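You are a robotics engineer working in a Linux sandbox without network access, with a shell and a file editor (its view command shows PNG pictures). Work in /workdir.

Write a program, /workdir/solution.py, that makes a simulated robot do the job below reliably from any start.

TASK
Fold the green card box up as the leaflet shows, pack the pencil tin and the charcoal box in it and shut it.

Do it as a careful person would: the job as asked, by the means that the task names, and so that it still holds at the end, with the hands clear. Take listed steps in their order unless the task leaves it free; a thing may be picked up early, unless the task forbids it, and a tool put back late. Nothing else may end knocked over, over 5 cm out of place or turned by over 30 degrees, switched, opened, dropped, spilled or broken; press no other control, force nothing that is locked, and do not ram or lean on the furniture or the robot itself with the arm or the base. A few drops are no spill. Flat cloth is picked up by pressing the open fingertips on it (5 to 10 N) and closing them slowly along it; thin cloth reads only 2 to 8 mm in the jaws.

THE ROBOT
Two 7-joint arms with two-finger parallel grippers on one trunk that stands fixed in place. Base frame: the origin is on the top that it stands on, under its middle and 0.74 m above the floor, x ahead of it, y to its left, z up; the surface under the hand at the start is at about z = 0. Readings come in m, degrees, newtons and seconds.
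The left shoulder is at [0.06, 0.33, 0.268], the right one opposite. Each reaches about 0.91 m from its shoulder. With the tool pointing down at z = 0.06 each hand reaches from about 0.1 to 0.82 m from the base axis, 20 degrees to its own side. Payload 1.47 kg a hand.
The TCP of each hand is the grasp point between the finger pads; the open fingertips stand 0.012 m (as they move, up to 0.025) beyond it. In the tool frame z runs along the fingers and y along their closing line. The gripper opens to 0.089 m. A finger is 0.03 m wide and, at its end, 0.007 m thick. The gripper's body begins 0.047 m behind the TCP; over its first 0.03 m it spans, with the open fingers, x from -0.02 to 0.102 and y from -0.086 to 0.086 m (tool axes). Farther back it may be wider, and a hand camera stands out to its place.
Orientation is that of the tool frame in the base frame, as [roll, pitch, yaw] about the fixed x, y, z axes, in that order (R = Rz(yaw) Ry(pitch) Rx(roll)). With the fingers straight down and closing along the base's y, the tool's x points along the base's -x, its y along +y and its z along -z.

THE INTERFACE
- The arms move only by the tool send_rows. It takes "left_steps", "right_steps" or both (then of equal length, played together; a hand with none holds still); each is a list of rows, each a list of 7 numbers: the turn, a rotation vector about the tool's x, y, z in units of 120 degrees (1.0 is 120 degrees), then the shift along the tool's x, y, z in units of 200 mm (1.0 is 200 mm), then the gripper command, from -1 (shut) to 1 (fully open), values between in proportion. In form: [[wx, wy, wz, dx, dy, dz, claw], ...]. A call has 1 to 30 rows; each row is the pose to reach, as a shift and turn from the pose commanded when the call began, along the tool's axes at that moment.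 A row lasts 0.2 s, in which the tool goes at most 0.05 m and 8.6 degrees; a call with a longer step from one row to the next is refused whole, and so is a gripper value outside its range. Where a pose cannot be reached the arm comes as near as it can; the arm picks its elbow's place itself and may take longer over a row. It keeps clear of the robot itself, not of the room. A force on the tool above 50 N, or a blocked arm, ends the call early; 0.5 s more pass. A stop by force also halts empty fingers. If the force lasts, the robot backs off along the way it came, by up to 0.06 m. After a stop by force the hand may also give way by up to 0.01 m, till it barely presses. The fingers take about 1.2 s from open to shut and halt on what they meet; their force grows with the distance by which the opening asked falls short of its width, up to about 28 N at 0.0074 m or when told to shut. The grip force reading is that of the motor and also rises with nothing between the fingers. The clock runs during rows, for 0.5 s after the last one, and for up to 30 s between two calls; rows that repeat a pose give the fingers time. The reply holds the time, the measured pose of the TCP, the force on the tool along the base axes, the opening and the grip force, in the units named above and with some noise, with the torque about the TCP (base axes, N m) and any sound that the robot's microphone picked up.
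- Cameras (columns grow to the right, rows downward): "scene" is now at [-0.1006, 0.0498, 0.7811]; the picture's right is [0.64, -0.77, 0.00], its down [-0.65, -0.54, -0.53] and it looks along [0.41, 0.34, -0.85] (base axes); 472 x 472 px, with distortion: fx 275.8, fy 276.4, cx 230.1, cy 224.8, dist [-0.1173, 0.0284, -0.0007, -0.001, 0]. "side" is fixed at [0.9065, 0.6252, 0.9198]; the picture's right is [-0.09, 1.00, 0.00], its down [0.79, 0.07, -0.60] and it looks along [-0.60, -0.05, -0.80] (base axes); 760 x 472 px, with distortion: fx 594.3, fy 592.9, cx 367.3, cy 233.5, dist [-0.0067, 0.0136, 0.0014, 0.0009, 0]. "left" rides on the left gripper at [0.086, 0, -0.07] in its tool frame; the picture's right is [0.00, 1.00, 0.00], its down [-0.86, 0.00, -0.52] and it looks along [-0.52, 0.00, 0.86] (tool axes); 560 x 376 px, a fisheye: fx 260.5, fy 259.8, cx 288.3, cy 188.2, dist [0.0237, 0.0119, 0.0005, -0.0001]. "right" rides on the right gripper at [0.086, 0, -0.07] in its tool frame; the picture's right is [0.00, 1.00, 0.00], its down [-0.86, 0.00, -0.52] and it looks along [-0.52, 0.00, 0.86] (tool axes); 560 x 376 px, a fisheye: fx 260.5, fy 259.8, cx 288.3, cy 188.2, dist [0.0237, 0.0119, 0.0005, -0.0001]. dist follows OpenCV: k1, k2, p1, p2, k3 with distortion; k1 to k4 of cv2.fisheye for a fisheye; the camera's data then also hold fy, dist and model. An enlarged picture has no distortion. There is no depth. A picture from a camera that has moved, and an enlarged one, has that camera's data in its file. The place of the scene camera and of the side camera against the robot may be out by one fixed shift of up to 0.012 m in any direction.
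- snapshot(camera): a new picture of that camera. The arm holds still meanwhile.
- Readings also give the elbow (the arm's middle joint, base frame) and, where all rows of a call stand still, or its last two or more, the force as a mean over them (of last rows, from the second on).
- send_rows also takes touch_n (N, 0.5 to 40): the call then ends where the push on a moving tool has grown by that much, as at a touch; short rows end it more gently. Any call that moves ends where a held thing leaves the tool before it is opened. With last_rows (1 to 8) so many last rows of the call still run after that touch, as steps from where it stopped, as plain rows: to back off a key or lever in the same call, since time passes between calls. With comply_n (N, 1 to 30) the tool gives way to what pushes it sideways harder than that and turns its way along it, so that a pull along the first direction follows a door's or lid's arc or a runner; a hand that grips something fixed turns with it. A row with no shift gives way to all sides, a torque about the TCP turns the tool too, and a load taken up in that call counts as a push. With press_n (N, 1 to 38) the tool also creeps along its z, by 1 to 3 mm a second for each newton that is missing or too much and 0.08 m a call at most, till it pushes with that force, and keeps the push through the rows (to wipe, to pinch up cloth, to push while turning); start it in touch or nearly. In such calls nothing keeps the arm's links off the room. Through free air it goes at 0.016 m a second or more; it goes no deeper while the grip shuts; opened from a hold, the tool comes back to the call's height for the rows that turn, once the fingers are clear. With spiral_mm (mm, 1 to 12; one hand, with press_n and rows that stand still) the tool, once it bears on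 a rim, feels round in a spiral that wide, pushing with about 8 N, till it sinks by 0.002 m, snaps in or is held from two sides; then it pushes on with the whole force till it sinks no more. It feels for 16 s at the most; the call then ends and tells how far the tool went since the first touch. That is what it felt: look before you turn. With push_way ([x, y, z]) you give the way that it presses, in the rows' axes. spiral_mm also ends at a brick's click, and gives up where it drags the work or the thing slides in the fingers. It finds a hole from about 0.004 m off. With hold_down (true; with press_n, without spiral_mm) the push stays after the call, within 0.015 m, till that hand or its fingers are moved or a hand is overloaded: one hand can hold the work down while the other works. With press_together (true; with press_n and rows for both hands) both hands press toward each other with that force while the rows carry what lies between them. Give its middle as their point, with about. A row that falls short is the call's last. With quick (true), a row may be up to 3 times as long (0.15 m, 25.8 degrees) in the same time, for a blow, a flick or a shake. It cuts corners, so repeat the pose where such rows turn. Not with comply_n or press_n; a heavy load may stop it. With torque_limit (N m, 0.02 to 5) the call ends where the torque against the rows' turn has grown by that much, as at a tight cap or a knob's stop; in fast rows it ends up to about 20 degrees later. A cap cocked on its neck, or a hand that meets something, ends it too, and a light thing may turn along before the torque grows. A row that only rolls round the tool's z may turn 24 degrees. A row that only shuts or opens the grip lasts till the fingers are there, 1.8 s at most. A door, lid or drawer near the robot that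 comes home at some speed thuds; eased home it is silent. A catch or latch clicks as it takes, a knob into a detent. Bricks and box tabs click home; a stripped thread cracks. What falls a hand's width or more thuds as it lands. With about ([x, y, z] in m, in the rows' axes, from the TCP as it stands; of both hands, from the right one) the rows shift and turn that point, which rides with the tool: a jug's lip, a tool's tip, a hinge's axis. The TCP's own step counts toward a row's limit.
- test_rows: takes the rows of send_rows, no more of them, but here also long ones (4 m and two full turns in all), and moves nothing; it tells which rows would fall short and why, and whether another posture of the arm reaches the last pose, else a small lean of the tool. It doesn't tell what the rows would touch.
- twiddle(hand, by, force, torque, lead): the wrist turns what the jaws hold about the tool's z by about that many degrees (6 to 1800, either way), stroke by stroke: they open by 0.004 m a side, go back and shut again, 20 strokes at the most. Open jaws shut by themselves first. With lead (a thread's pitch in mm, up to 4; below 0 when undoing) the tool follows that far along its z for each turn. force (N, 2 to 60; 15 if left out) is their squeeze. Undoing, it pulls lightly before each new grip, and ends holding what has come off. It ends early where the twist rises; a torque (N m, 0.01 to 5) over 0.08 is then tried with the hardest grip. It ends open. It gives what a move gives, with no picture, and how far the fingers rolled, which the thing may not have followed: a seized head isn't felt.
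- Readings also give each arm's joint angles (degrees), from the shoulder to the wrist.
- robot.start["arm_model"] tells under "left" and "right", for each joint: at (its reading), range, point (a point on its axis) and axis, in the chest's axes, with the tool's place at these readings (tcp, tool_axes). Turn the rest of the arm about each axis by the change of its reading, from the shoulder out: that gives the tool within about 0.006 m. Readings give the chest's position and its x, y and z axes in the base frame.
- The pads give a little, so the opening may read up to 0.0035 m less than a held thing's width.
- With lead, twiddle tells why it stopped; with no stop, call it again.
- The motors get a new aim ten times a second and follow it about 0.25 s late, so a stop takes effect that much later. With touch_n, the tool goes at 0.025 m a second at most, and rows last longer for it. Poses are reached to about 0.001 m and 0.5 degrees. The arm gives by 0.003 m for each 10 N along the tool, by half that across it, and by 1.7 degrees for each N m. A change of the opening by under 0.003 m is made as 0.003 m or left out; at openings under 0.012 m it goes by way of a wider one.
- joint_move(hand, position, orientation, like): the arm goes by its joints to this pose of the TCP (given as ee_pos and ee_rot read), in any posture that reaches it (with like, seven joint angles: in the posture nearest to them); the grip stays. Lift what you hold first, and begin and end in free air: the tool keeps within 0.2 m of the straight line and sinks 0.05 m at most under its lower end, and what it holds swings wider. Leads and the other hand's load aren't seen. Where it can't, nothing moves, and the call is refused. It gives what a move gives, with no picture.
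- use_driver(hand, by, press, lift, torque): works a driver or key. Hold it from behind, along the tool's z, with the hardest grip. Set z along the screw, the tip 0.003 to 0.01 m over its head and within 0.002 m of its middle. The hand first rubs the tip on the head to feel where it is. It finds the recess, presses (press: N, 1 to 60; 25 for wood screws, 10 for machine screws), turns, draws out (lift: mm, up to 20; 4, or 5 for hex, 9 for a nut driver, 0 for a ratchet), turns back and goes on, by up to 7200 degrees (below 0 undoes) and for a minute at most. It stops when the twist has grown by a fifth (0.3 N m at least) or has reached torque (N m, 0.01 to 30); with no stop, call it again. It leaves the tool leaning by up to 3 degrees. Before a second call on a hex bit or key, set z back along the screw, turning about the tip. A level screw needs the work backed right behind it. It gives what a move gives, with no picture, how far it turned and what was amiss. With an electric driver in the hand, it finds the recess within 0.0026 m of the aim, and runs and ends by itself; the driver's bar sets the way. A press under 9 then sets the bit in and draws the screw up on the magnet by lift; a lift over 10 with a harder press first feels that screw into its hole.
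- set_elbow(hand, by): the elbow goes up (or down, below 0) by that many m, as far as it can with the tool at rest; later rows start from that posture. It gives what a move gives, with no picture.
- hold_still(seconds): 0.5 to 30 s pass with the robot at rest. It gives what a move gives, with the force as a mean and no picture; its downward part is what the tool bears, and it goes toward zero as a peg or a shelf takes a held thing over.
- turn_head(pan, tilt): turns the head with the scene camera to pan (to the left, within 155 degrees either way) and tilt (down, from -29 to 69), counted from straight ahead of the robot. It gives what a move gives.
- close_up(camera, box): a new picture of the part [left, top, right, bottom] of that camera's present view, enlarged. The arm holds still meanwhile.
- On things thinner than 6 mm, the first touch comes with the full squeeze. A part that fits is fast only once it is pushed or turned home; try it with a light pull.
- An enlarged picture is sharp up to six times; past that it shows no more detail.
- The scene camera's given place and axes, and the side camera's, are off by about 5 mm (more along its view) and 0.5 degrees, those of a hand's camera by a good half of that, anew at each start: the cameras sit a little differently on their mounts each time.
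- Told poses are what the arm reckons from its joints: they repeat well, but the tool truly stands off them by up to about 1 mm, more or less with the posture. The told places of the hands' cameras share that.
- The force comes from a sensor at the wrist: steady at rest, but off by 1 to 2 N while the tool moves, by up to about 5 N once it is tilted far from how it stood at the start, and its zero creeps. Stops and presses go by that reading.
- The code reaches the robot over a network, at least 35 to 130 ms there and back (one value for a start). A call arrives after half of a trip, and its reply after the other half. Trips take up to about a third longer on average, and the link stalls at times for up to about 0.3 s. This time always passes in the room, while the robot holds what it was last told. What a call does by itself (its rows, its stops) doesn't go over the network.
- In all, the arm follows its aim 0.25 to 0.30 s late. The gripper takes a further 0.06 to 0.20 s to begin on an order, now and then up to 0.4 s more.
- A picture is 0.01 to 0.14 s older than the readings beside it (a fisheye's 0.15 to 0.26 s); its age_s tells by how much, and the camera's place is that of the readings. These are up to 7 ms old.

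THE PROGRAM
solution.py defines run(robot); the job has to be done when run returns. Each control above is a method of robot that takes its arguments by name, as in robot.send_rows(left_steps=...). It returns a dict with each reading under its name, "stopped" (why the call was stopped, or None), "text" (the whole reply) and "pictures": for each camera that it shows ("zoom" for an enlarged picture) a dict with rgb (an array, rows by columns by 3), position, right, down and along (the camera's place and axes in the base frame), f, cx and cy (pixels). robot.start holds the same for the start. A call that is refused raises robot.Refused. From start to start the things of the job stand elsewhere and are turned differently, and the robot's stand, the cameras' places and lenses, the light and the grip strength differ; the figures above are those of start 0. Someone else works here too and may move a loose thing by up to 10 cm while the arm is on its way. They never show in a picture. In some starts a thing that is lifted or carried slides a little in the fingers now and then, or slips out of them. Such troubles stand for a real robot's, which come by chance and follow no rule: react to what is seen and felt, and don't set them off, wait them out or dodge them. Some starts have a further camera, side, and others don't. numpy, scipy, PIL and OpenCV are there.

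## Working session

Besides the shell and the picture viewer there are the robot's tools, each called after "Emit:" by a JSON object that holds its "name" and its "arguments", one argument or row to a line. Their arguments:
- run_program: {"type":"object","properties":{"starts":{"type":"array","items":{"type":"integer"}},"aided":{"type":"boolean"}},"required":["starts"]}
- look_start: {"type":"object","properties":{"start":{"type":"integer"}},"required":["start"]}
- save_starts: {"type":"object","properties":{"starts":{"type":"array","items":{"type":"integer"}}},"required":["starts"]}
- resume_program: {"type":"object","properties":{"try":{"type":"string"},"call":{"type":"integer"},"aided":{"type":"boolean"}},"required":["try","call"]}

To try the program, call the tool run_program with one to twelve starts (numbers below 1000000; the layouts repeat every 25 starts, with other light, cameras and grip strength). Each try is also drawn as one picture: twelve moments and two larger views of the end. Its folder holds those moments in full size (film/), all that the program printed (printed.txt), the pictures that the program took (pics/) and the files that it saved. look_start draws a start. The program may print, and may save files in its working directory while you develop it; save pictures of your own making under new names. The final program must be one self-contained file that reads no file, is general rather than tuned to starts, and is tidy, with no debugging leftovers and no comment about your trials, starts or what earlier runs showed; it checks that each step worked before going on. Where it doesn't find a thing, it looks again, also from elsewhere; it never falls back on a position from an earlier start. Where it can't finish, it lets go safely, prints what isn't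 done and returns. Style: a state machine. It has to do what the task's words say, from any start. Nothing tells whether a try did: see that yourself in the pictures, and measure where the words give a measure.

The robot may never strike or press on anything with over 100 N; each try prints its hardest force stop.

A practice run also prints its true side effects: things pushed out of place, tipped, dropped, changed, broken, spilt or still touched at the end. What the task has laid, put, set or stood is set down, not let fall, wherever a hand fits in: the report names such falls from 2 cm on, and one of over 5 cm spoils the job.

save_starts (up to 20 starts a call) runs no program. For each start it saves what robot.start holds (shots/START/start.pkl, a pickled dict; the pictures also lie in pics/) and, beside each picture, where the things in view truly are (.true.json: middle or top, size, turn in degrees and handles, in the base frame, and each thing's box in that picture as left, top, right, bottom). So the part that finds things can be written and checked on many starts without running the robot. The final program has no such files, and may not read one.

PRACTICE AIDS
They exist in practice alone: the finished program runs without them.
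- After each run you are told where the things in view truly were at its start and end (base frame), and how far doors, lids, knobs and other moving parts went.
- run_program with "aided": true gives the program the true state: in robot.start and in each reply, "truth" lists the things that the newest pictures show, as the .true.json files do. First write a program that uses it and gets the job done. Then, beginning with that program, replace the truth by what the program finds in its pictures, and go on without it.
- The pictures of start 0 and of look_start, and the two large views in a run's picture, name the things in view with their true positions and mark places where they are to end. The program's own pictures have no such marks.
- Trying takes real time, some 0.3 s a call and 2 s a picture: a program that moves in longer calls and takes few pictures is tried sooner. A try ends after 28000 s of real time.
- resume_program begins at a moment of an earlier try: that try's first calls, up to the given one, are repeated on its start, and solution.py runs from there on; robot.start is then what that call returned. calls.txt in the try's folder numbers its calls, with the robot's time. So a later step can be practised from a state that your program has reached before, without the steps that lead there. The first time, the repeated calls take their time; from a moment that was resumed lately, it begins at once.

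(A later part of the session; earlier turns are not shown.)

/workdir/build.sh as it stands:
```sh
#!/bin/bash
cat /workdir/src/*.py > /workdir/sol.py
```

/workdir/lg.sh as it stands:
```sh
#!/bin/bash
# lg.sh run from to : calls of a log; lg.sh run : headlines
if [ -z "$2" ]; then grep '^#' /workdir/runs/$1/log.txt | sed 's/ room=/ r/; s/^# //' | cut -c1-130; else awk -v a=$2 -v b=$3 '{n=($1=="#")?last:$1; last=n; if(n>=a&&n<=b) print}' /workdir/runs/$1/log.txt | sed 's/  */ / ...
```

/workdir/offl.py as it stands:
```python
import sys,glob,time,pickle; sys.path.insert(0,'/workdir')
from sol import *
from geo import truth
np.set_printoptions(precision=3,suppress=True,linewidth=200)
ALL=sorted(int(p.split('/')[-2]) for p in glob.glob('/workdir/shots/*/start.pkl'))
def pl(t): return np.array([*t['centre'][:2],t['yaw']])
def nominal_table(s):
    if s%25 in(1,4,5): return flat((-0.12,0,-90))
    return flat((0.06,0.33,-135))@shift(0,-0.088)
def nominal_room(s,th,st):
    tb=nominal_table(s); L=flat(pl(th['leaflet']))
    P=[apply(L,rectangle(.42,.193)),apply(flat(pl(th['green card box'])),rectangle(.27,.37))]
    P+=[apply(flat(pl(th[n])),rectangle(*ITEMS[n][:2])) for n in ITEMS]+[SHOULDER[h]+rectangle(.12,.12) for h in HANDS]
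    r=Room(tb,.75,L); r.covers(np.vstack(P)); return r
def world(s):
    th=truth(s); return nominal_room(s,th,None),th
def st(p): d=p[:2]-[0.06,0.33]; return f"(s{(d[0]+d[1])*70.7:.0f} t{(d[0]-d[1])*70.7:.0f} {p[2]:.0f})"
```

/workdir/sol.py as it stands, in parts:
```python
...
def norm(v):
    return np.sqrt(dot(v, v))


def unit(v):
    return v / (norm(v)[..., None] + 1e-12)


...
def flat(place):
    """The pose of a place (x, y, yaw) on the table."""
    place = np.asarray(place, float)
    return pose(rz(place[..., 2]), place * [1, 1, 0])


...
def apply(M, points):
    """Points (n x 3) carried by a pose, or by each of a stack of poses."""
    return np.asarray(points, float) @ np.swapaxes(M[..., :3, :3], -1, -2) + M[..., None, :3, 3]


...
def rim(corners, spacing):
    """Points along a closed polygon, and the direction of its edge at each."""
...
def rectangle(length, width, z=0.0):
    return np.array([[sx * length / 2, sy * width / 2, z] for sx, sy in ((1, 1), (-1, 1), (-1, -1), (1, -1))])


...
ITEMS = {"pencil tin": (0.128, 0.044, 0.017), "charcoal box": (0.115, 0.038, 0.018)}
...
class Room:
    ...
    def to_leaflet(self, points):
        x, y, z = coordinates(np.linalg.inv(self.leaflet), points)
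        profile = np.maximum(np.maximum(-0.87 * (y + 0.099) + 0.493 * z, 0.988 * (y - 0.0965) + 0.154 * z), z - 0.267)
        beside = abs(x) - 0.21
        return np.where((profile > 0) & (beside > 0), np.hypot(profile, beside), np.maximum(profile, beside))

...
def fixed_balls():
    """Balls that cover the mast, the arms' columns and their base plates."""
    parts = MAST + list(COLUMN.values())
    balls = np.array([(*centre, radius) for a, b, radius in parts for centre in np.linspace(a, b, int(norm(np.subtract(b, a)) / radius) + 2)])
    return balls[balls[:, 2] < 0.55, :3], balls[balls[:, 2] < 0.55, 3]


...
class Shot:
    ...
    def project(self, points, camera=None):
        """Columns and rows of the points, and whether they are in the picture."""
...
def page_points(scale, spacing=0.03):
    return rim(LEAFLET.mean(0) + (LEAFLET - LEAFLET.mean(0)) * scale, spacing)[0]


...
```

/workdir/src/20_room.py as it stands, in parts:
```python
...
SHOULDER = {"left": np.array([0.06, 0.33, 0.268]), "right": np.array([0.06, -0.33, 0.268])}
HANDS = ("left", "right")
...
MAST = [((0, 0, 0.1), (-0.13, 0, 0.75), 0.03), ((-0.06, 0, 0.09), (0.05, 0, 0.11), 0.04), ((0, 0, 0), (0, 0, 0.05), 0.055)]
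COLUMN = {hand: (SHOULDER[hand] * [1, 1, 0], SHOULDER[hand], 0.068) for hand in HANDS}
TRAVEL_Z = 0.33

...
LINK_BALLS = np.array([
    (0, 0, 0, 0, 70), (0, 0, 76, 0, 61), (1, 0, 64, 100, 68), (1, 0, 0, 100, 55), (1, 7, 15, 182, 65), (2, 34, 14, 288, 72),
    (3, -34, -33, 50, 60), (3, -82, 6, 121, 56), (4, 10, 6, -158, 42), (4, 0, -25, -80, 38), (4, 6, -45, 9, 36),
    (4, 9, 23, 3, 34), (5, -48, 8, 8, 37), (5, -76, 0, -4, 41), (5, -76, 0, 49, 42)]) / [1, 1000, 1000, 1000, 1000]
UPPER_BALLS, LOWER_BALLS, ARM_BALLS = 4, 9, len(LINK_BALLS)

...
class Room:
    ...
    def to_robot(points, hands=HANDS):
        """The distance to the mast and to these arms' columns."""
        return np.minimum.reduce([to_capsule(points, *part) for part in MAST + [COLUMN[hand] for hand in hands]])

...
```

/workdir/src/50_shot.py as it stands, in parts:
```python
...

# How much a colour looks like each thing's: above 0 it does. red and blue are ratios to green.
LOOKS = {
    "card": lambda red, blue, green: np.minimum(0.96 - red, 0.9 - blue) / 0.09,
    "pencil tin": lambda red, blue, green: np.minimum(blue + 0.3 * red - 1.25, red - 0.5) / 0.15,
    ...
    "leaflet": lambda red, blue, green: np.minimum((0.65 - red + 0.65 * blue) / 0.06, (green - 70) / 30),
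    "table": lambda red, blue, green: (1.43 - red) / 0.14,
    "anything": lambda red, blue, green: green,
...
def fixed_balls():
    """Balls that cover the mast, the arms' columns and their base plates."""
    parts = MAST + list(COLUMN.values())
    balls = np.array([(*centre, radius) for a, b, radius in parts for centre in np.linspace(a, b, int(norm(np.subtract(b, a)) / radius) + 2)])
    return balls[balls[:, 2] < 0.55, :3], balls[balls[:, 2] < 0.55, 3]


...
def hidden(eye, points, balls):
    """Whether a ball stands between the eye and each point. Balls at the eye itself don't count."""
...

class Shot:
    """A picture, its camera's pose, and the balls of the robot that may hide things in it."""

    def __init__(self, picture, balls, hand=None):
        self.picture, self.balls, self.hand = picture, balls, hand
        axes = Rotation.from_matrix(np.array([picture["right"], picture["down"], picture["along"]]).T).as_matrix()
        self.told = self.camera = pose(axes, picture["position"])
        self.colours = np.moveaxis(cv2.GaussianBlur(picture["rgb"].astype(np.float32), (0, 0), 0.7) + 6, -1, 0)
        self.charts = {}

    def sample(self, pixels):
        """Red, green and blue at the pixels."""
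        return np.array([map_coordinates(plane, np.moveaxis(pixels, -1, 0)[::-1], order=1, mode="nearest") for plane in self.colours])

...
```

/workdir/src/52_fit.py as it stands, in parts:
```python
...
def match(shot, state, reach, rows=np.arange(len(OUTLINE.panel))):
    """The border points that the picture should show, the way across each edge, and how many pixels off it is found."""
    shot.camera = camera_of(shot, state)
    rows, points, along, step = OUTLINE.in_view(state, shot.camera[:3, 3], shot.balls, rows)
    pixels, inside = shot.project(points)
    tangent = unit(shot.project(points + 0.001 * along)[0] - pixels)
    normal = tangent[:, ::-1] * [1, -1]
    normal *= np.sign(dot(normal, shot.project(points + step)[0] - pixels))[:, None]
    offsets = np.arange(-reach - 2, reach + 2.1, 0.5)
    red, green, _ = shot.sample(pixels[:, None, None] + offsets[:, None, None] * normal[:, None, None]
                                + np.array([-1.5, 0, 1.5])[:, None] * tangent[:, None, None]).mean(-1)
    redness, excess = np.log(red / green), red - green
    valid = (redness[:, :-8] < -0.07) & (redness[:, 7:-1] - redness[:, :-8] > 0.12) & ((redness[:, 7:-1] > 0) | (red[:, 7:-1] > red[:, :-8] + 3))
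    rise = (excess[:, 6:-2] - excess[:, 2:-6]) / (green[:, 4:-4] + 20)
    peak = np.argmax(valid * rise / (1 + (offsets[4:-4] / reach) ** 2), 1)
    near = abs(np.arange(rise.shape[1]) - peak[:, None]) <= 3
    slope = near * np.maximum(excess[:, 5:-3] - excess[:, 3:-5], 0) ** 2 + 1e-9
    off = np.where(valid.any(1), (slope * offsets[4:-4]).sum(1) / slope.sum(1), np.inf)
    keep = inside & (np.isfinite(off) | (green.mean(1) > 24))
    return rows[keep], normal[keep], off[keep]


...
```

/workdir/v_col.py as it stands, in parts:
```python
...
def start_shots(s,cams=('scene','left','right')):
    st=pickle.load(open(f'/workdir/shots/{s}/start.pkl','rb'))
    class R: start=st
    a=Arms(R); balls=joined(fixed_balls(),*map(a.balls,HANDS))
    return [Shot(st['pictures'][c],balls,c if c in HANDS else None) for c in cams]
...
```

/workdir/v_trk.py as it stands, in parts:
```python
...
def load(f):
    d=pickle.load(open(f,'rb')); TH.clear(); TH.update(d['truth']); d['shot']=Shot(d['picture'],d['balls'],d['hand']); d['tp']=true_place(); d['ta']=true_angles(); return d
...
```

View /tmp/a.png

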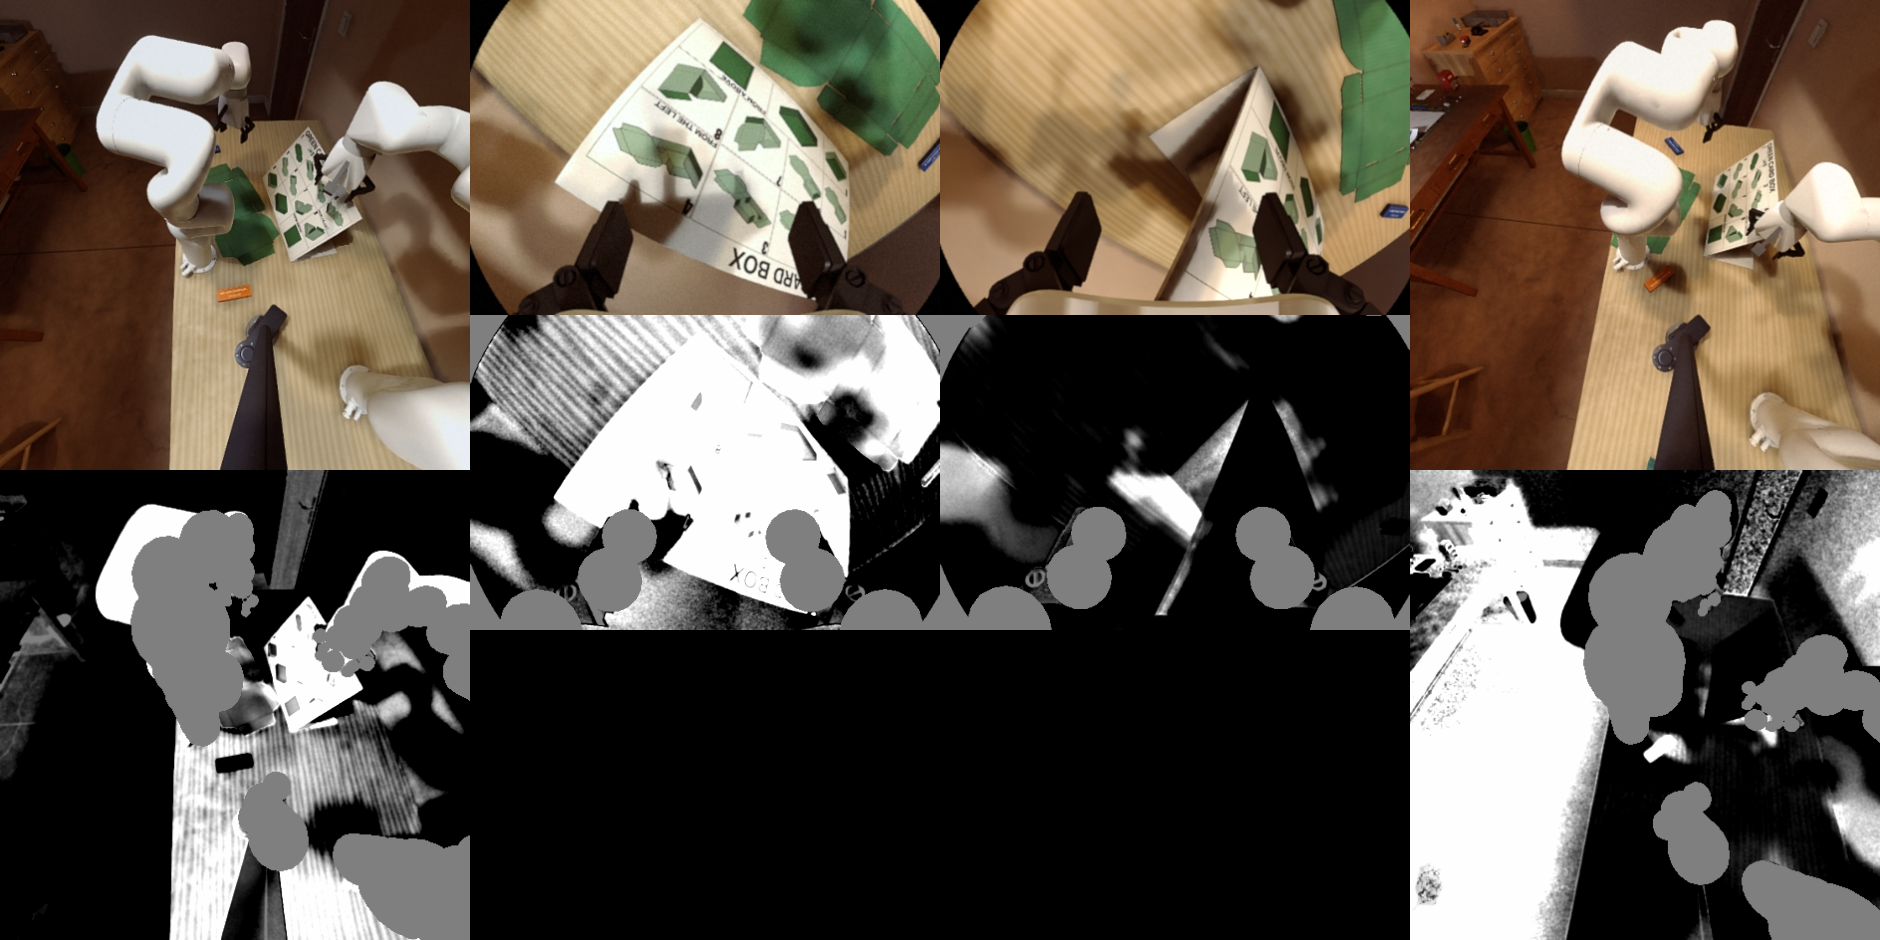

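```bash
cd /workdir && export OMP_NUM_THREADS=1 OPENBLAS_NUM_THREADS=1; cat > v_balls.py <<'EOF'
from v_col import *
ims=[]
for s,c in ((9,'scene'),(9,'side'),(1,'scene'),(1,'side'),(6,'scene'),(6,'side')):
    sh=start_shots(s,[c])[0]; im=sh.picture['rgb'][...,::-1].copy(); n0=len(fixed_balls()[1]); turns=np.arange(0,360,10)[:,None]
    for i,(cen,radius) in enumerate(zip(*sh.balls)):
        k=(i-n0)%(ARM_BALLS+13); ray=cen-sh.camera[:3,3]
        if i<n0 or k>=ARM_BALLS or dot(unit(ray),sh.camera[:3,2])<.6: continue
        a=unit(np.cross(ray,UP+.01)); ring=ray+(cos(turns)*a+sin(turns)*np.cross(unit(ray),a))*radius/np.sqrt(1-radius**2/dot(ray,ray)); px=sh.project(ring+sh.camera[:3,3])[0]
        cv2.polylines(im,[px.astype(np.int32)],True,(255,0,255),1); cv2.putText(im,str(k),tuple(px.mean(0).astype(int).tolist()),0,.45,(255,0,0),1)
    ims.append(cv2.resize(im,(int(im.shape[1]*380/im.shape[0]),380)))
W=max(ims[i].shape[1]+ims[i+1].shape[1] for i in(0,2,4))
cv2.imwrite('/tmp/a.png',np.vstack([np.pad(r:=np.hstack(ims[i:i+2]),((0,0),(0,W-r.shape[1]),(0,0))) for i in(0,2,4)]))
EOF
python v_balls.py
```

```text
(no output)
```

View /tmp/a.png

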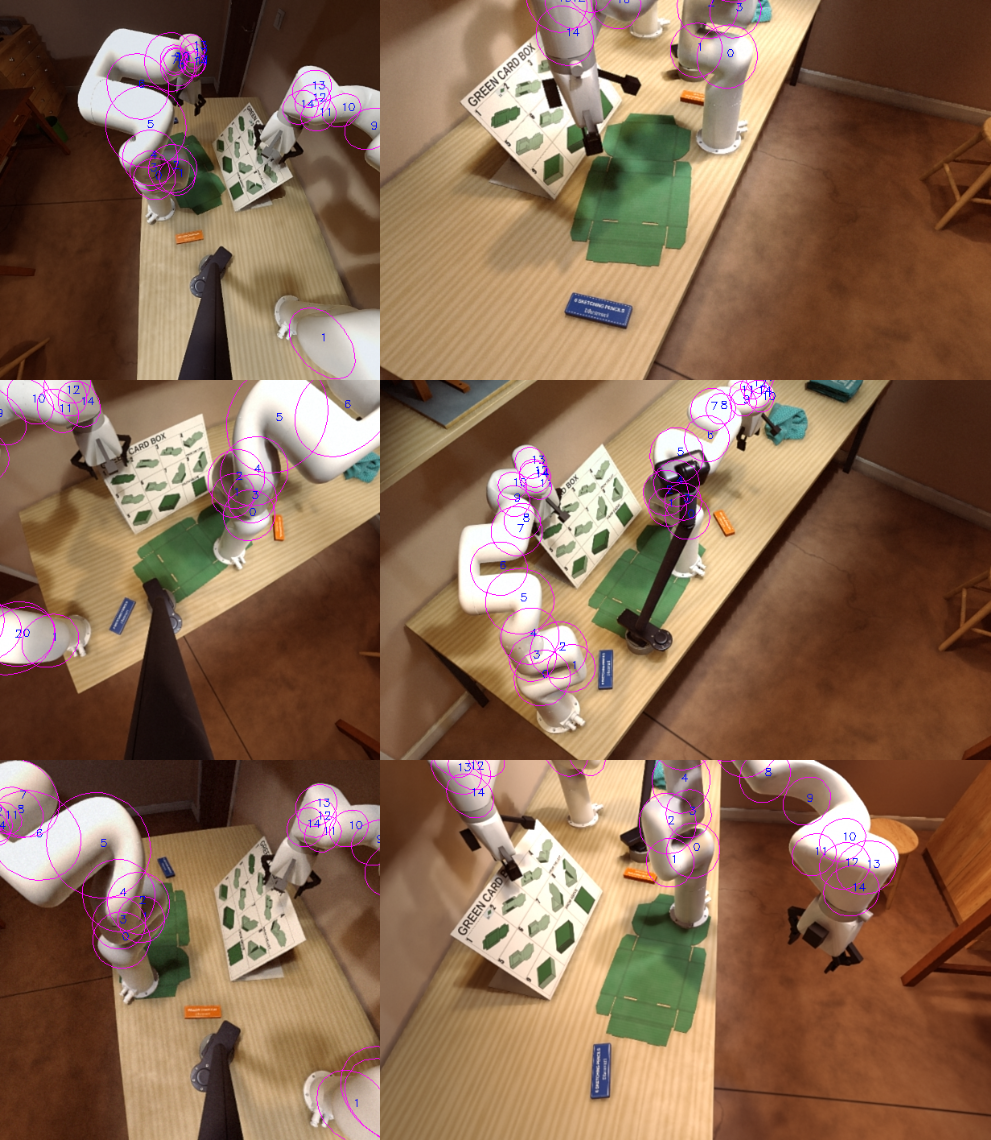

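```bash
cd /workdir && export OMP_NUM_THREADS=1 OPENBLAS_NUM_THREADS=1; python - <<'EOF'
p='src/20_room.py'; s=open(p).read()
s=s.replace('''    (3, -34, -33, 50, 60), (3, -82, 6, 121, 56), (4, 10, 6, -158, 42), (4, 0, -25, -80, 38), (4, 6, -45, 9, 36),
    (4, 9, 23, 3, 34), (5, -48, 8, 8, 37), (5, -76, 0, -4, 41), (5, -76, 0, 49, 42)]) / [1, 1000, 1000, 1000, 1000]
UPPER_BALLS, LOWER_BALLS, ARM_BALLS = 4, 9, len(LINK_BALLS)''','''    (3, 0, -45, 0, 52), (3, -5, -100, 5, 54), (3, -60, -90, 65, 50), (3, -75, -40, 90, 50), (3, -82, 6, 121, 56),
    (4, 10, 6, -158, 42), (4, 0, -25, -80, 38), (4, 6, -45, 9, 36), (4, 9, 23, 3, 34), (5, -48, 8, 8, 37),
    (5, -76, 0, -4, 41), (5, -76, 0, 49, 42)]) / [1, 1000, 1000, 1000, 1000]
UPPER_BALLS, LOWER_BALLS, ARM_BALLS = 4, 12, len(LINK_BALLS)''')
open(p,'w').write(s)
EOF
./build.sh; sed -i 's/k=(i-n0)%(ARM_BALLS+13)/k=(i-n0)%(ARM_BALLS+len(hand_balls(0)))/; s/380/480/g' v_balls.py; sed -i "s/((9,'scene'),(9,'side'),(1,'scene'),(1,'side'),(6,'scene'),(6,'side'))/((9,'scene'),(4,'side'),(1,'scene'),(1,'side'),(6,'scene'),(5,'side'))/" v_balls.py; python v_balls.py
```

```text
(no output)
```

View /tmp/a.png

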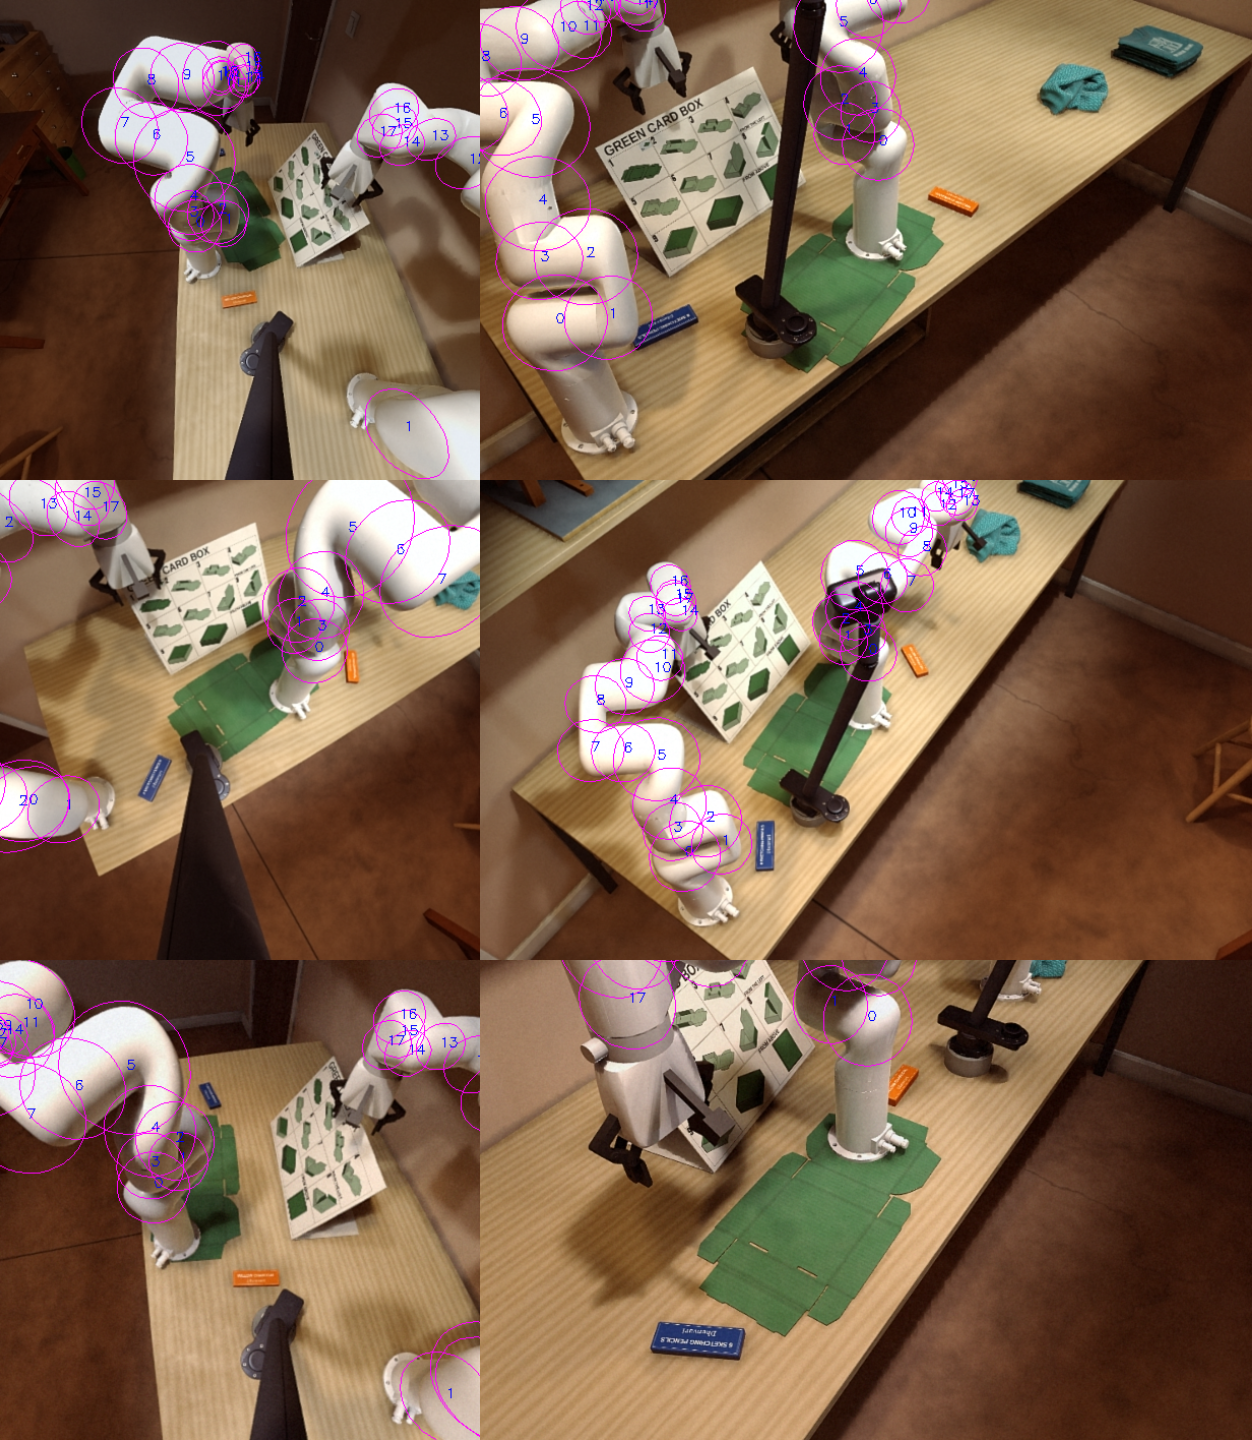

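```bash
cd /workdir && export OMP_NUM_THREADS=1 OPENBLAS_NUM_THREADS=1; python - <<'EOF'
p='src/50_shot.py'; s=open(p).read()
s=s.replace('''        self.colours = np.moveaxis(cv2.GaussianBlur(picture["rgb"].astype(np.float32), (0, 0), 0.7) + 6, -1, 0)
''','''        self.colours = np.moveaxis(balanced(cv2.GaussianBlur(picture["rgb"].astype(np.float32), (0, 0), 0.7) + 6), -1, 0)
''')
s=s.replace('''class Shot:''','''def balanced(rgb):
    """The picture without its colour cast, as told by the well-lit wood of the table."""
    ratios = (rgb / rgb[..., 1:2])[(rgb[..., 1] > 110) & (rgb[..., 0] < 250)]
    wood = ratios[(abs(ratios - WOOD) < (0.16, 1, 0.12)).all(-1) & (ratios[:, 0] - ratios[:, 2] > 0.3)]
    return rgb * np.float32(WOOD / np.median(wood, 0)) if len(wood) > 2000 else rgb


class Shot:''')
s=s.replace("# How much a colour looks","WOOD = np.array([1.19, 1, 0.72])\n# How much a colour looks")
open(p,'w').write(s)
EOF
./build.sh; cat > v_crop.py <<'EOF'
from v_col import *
import v_trk
sc=np.full((1000,1900,3),255,np.uint8)
ax=[(lambda r,b,g:(50+(r-.6)*330,480-g*1.8),np.arange(.6,3.2,.2),range(0,260,20)),(lambda r,b,g:(1000+(r-.6)*330,480-(b-.2)*300),np.arange(.6,3.2,.2),np.arange(.2,1.8,.2))]
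for k in (0,1):
  for j,(f,xs,ys) in enumerate(ax):
    for v in xs: x=int(f(v,0,0)[0]); cv2.line(sc,(x,k*500),(x,k*500+480),(220,)*3); cv2.putText(sc,f'{v:.1f}',(x-10,k*500+495),0,.4,(0,0,0))
    for v in ys: y=int(f(0,v,v)[1])+k*500; cv2.line(sc,(j*950+50,y),(j*950+900,y),(220,)*3); cv2.putText(sc,f'{v:.1f}',(j*950+10,y),0,.4,(0,0,0))
rng=np.random.default_rng(0); data=[(world(s)[0],world(s)[1],sh) for s in ALL for sh in start_shots(s)]
for f in sorted(glob.glob('/workdir/runs/068*/shot_*.pkl')):
    d=v_trk.load(f); s=int(f.split('start')[1].split('/')[0])
    if d['hand'] and all(n in d['truth'] for n in ITEMS): data.append((world(s)[0],d['truth'],d['shot']))
for layer in range(4):
  for room,th,sh in data:
    if layer==0:
        g=apply(np.linalg.inv(room.table),rng.uniform((room.ends[0],.02,0),(room.ends[1],.73,0),(400,3))); g=g[np.all([norm(g-th[n]['centre'])>.09 for n in ITEMS],0)&(room.to_leaflet(g)>.01)]; P,c=g,(150,150,150)
    elif layer==3: P,c=apply(room.leaflet,page_points(.96,.06)),(0,160,0)
    else: n=list(ITEMS)[layer-1]; P,c=apply(flat(pl(th[n])),rim(rectangle(ITEMS[n][0]-.016,ITEMS[n][1]-.014,.017),.02)[0]),((255,0,0),(0,0,255))[layer-1]
    px,ok=sh.project(P); ok&=~hidden(sh.camera[:3,3],P,sh.balls)&(norm((P-sh.camera[:3,3])[:,:2])<1.6*sh.camera[2,3]); r,gg,b=sh.sample(px[ok])
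    for f,_,_ in ax:
        for x,y in zip(*f(r/gg,b/gg,gg)):
            if 0<y<490: cv2.circle(sc,(int(x),int(y)+500*bool(sh.hand)),1,c,-1)
cv2.imwrite('/tmp/a.png',sc)
EOF
python v_crop.py
```

```text
(no output)
```

View /tmp/a.png

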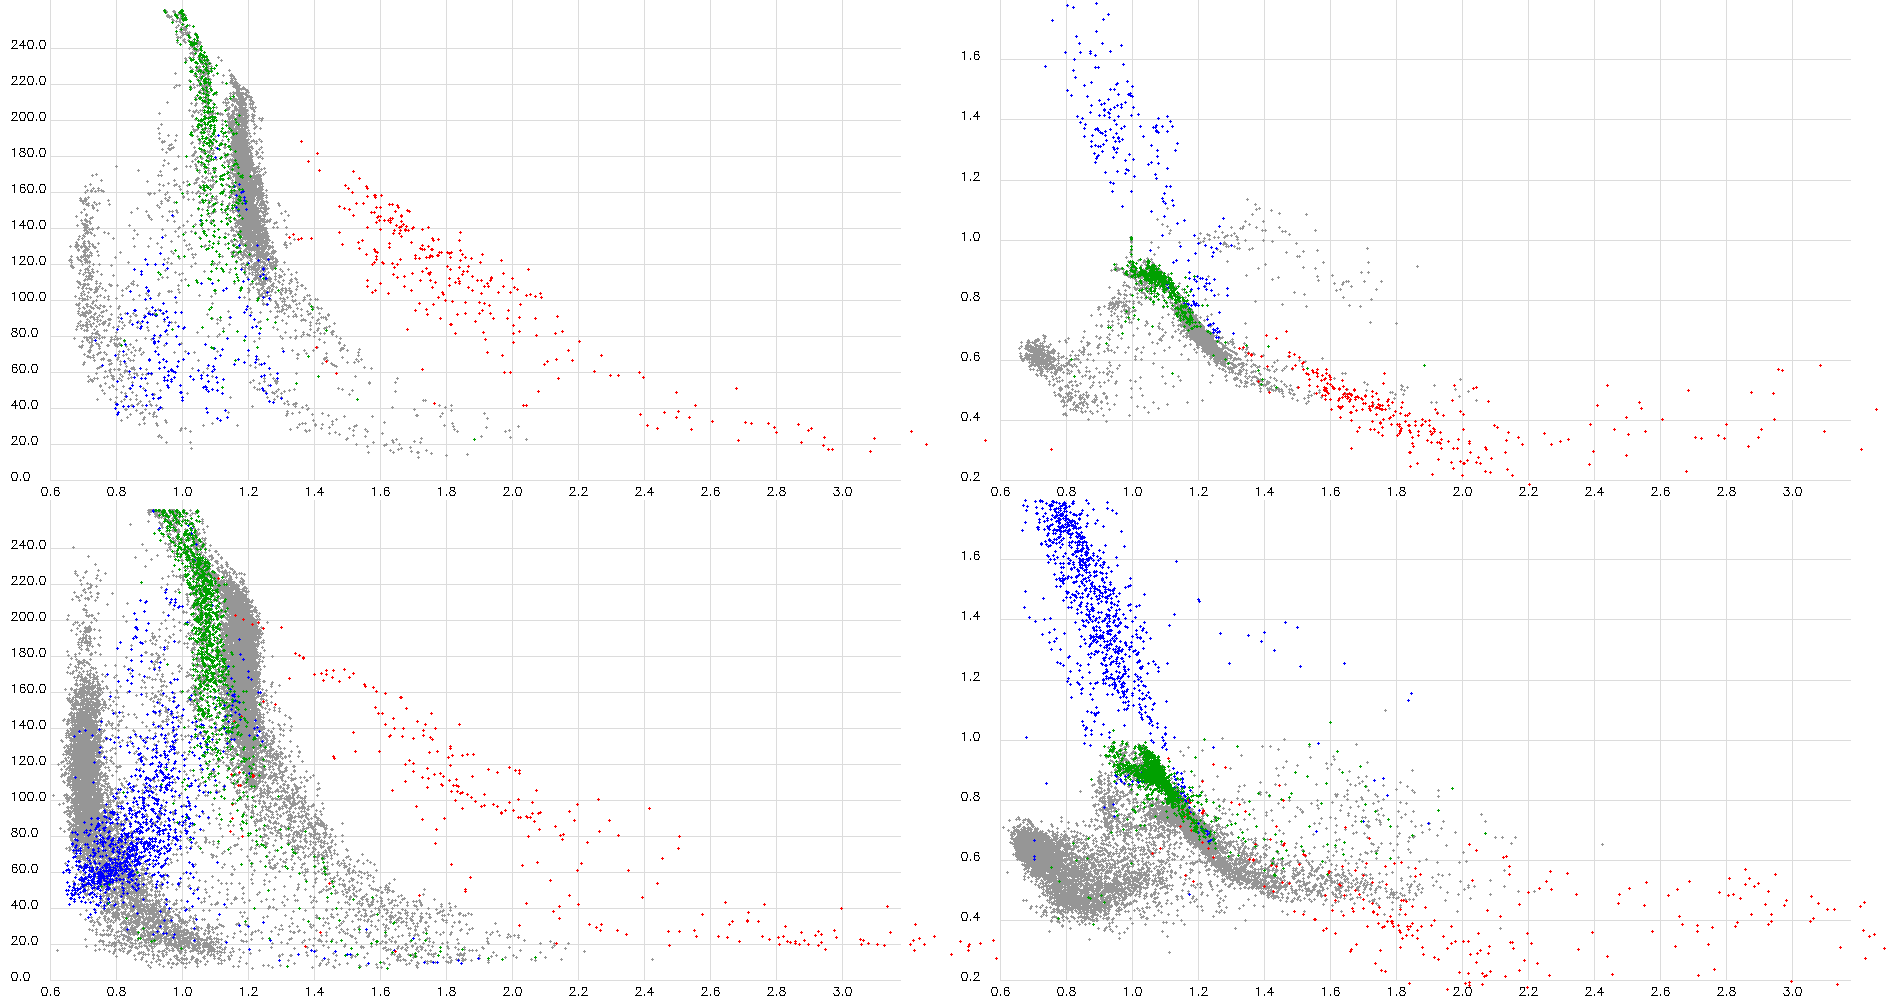

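```bash
cd /workdir && export OMP_NUM_THREADS=1 OPENBLAS_NUM_THREADS=1; python - <<'EOF'
p='src/50_shot.py'; s=open(p).read()
a=s.index('    "card": lambda'); b=s.index('    "table": lambda')
s=s[:a]+'''    "card": lambda red, blue, green: np.minimum(0.88 + 9 / green - red, 0.85 - blue) / 0.09,
    "pencil tin": lambda red, blue, green: np.minimum(blue + 0.3 * red - 1.29, np.minimum(red - 0.5, 1.4 - red)) / 0.12,
    "charcoal box": lambda red, blue, green: np.minimum((red - 1.08 - 48 / (green + 16)) / 0.12, (0.72 - blue) / 0.08),
    "leaflet": lambda red, blue, green: np.minimum(np.minimum(blue - 0.5 * red - 0.24, red - 0.85) / 0.05, (green - 70) / 30),
'''+s[b:]
open(p,'w').write(s)
p='src/52_fit.py'; s=open(p).read()
s=s.replace('''    valid = (redness[:, :-8] < -0.07) & (redness[:, 7:-1] - redness[:, :-8] > 0.12) & ((redness[:, 7:-1] > 0) | (red[:, 7:-1] > red[:, :-8] + 3))
''','''    card = red < 0.87 * green + 7
    valid = card[:, :-8] & (redness[:, 7:-1] > redness[:, :-8] + 0.12) & (~card[:, 7:-1] | (red[:, 7:-1] > red[:, :-8] + 3))
''')
open(p,'w').write(s)
p='src/20_room.py'; s=open(p).read()
s=s.replace("COLUMN = {hand: (SHOULDER[hand] * [1, 1, 0], SHOULDER[hand], 0.068) for hand in HANDS}","COLUMN = {hand: (SHOULDER[hand] * [1, 1, 0], SHOULDER[hand], 0.068) for hand in HANDS}\nPLUGS = [(foot + [0, 0, 0.025], foot + [-0.085, 0, 0.025], 0.025) for foot, _, _ in COLUMN.values()]")
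s=s.replace("for part in MAST + [COLUMN[hand] for hand in hands]]","for part in MAST + PLUGS + [COLUMN[hand] for hand in hands]]")
open(p,'w').write(s)
EOF
sed -i 's/parts = MAST + list(COLUMN.values())/parts = MAST + PLUGS + list(COLUMN.values())/' src/50_shot.py; ./build.sh; (python v_sur.py 0 1 2 28 4 5 6 7 8 9 10 11 > /tmp/o1 2>&1 & python v_sur.py 12 13 14 15 16 17 18 19 20 21 22 24 > /tmp/o2 2>&1; wait); cat /tmp/o1 /tmp/o2 | sed 's/table.*leaf/leaf/'; python v_trk.py 068_start7 | awk 'NR%2==1'
```

```text
0 2s 0 leaf (8,1,1) box (-2,-4,-0) (-1,-1,-2) (8,1,1) l0.81 p1.00 p0.32 c1.00
1 3s 0 leaf (4,-1,-0) box (8,-126,177) (7,4,-0) (0,-4,0) l1.05 p0.78 c1.00 c0.96
2 2s 0 leaf (6,2,-1) box (-15,1,-2) - (3,1,1) l0.69 l0.33 p0.56 c1.00
28 2s 0 leaf (-3,-1,-0) box (-5,1,-1) (-5,-6,-2) (-5,4,1) l1.04 p0.93 p0.73 p0.65 c1.00
4 3s 0 leaf (0,1,-1) box (-7,-8,0) (-0,10,-0) (-9,-13,-2) l1.82 l0.30 p1.00 c0.97
5 3s 0 leaf (8,2,-3) box (-1,-3,1) (-2,-3,1) (3,7,-0) l0.67 p1.00 p0.52 c1.00
6 2s 0 leaf (9,0,-1) box (-7,-7,0) (-1,-6,2) (-6,-7,1) l0.86 p0.85 p0.92 c1.00
7 3s 0 leaf (-0,-3,-0) box (-10,1,-2) (-4,-1,-2) (2,-4,1) l1.65 l1.68 p1.00 p0.91 p0.94 c1.00
8 2s 0 leaf (-1,-2,-0) box (-4,-2,-0) (-14,1,-0) (-3,-6,0) l1.73 p0.74 p0.42 p0.34 c1.00
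9 3s 0 leaf (2,3,-0) box (-1,-3,-0) (0,-2,0) (-2,4,1) l0.72 p0.95 p0.78 c1.00
10 3s 0 leaf (6,-1,-1) box (-23,-112,179) (-4,-4,2) (8,7,-1) l1.45 l1.48 p0.72 p0.67 c0.39 c1.00
11 3s 0 leaf (1,-5,-2) box (-5,-0,1) - (1,-1,1) l1.33 p0.59 p0.49 c1.00
12 2s 0 leaf (16,5,1) box (-15,-3,-1) (-5,-1,-1) (4,2,-0) l0.64 p0.97 p0.32 c0.34 c1.00
13 2s 0 leaf (3,3,1) box (-79,-105,177) (-1,2,-2) (-6,-2,1) l1.16 p0.78 p0.37 c1.00
14 2s 0 leaf (-4,-6,1) box (-6,0,-0) (-15,1,-0) (0,-4,0) l1.16 p0.74 p0.54 c1.00
15 2s 0 leaf (6,-5,1) box (-40,-108,174) - (7,-3,0) l0.72 p0.62 p0.54 c1.00
16 3s 0 leaf (8,-1,1) box (-6,-2,-1) (0,-1,1) (10,-1,-0) l0.92 p0.97 p0.83 c1.00
17 2s 0 leaf (-1,6,-0) box (-118,-57,172) (3,-2,-2) (-5,7,-1) l0.93 p0.90 p0.63 p0.31 c1.00
18 3s 0 leaf (0,-3,0) box (-4,-7,1) (0,-3,0) (11,-2,1) l1.00 l0.89 p0.65 p0.90 p0.84 c1.00
19 3s 0 leaf (6,-7,-1) box (-6,-3,0) (-1,-2,0) (-5,-3,-1) l1.24 p1.00 p0.80 p0.96 c1.00
20 3s 0 leaf (2,1,-1) box (-14,4,-4) (1,2,1) (10,10,-1) l0.74 p0.94 p0.63 c0.39 c1.00
21 3s 0 leaf (6,-6,-1) box (-3,5,1) (1,2,-2) (3,2,-1) l1.40 p0.98 p0.67 p0.92 c1.00
22 3s 0 leaf (1,-1,-1) box (-22,-6,-8) (15,11,5) (3,-2,-0) l1.22 p0.65 p0.77 c1.00
24 3s 0 leaf (-8,-5,1) box (-13,1,1) (-6,-3,-2) (-7,-4,-1) l1.25 p0.95 p0.66 c1.00
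cal (-1,-0,-0.0) 646 0.99 [-0.164 -0.118  0.376  2.386 -0.345 -0.309] [0.244 0.428 0.22 ] 0.3
056 l [-2.5 -1.4 -0.1] [2.9 2.9 0.3] 177 0.97 {}
080 l [-3.6  1.6  0.1] [2.2 2.1 0.3] 203 0.94 {}
105 l [-2.   2.5  0. ] [1.9 1.9 0.3] 228 0.77 {}
128 r [ 0.1  0.1 -1.1] [0.6 0.5 0.2] 227 0.93 {}
149 l [ 0.1 -0.2 -0.2] [1.7 1.7 0.3] 244 0.78 {}
170 l [0.2 0.4 0.2] [1.5 1.5 0.3] 272 0.97 {}
190 l [-1.2  0.2  0.2] [1.4 1.4 0.3] 201 0.75 {}
208 r [-1.2  1.1 -0. ] [0.4 0.6 0.2] 297 0.92 {'RFE': -6}
246 l [-1.8  0.9 -0. ] [1.3 1.4 0.3] 228 0.83 {'WT': 3}
261 r [-2.3  2.   0. ] [0.5 0.6 0.2] 258 0.93 {'WT': -4, 'IW': 4, 'LFE': -3, 'LBE': 4}
284 l [1.9 2.  0.4] [1.3 1.3 0.3] 207 0.84 {'LFE': 3}
305 r [-2.8  1.5  0.4] [0.5 0.6 0.2] 278 0.78 {'RW': 3}
330 r [-1.4  1.9  0.1] [0.5 0.6 0.2] 273 0.86 {'RS': 3}
359 r [-1.5  0.4 -0.1] [0.5 0.6 0.1] 282 0.9 {'FW': -3, 'IW': -4, 'RFE': 3, 'RW': -3}
384 r [-0.5  3.5 -0.5] [0.7 0.7 0.5] 52 0.39 {'FW': 3, 'RFE': -3, 'LS': -4, 'LW': 3}
404 r [ -0.4 -16.6   0.9] [0.7 0.7 0.5] 77 0.39 {'WT': 3, 'BW': 3, 'RBE': -3}
left [-0.1   -0.05  -0.063  0.493  1.821 -0.722]
```

```bash
cd /workdir && export OMP_NUM_THREADS=1 OPENBLAS_NUM_THREADS=1; python v_trk.py 068_start7 305 359 384 404 | tail -12; python - <<'EOF'
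import cv2,numpy as np
ims=[cv2.imread(f'/tmp/d{n}.png')[40:640,80:1040] for n in ('305','359','384','404')]
cv2.imwrite('/tmp/a.png',np.vstack([np.hstack(ims[:2]),np.hstack(ims[2:])]))
EOF
./lg.sh 068_start7 | tail -12
```

```text
305 r [-2.8  1.5  0.4] [0.5 0.6 0.2] 278 0.78 {'RW': 3}
317 r [-1.7 -0.6  1.7] [0.5 0.6 0.2] 179 0.62 {'RS': 3, 'LW': -8}
330 r [-1.4  1.9  0.1] [0.5 0.6 0.2] 273 0.86 {'RS': 3}
353 r [-1.   1.1  0.3] [0.6 0.7 0.3] 286 0.78 {'RS': 4}
359 r [-1.5  0.4 -0.1] [0.5 0.6 0.1] 282 0.9 {'FW': -3, 'IW': -4, 'RFE': 3, 'RW': -3}
380 r [-10.6   2.1   0.1] [0.9 0.8 0.7] 59 0.37 {'BW': 4, 'F': 4, 'RS': 4, 'RFE': -3}
384 r [-0.5  3.5 -0.5] [0.7 0.7 0.5] 52 0.39 {'FW': 3, 'RFE': -3, 'LS': -4, 'LW': 3}
400 r [ -1.3 -24.9  -1. ] [1.  1.4 0.8] 15 0.12 {'LS': -4}
404 r [ -0.4 -16.6   0.9] [0.7 0.7 0.5] 77 0.39 {'WT': 3, 'BW': 3, 'RBE': -3}
420 r [-2.2 10.4 -1.5] [0.7 0.7 0.3] 75 0.48 {'RFE': -3, 'RW': -3, 'LS': -3}
left [-0.1   -0.05  -0.063  0.493  1.821 -0.722]
right [-0.193 -0.073  0.384  2.199 -0.011 -1.327]
OK left wing {'LW': 92}
305 t=691 shift_box  [flap] v0 by right r24 at (495,557,136.8) -> (515,497,136.8)
317 t=715 crease  [flap] v0 by right r24 at (514,497,136.5)
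OK flap {'F': 59}
353 t=789 crease  [back wall] v0 by right r16 at (519,505,136.3)
359 t=799 crease  [back wall] v0 by right r19 at (517,503,136.4)
TROUBLE at 380 in check: the back wall stands at 90 degrees
384 t=861 crease  [back wall] v0 by right r19 at (517,503,136.5)
TROUBLE at 400 in check: the back wall stands at 90 degrees
404 t=908 crease  [back wall] v0 by right r19 at (518,503,136.6)
TROUBLE at 420 in check: the back wall stands at 90 degrees
END missing ['back wall', 'pencil tin', 'charcoal box', 'lid'] t=953 calls=422 wall=877
```

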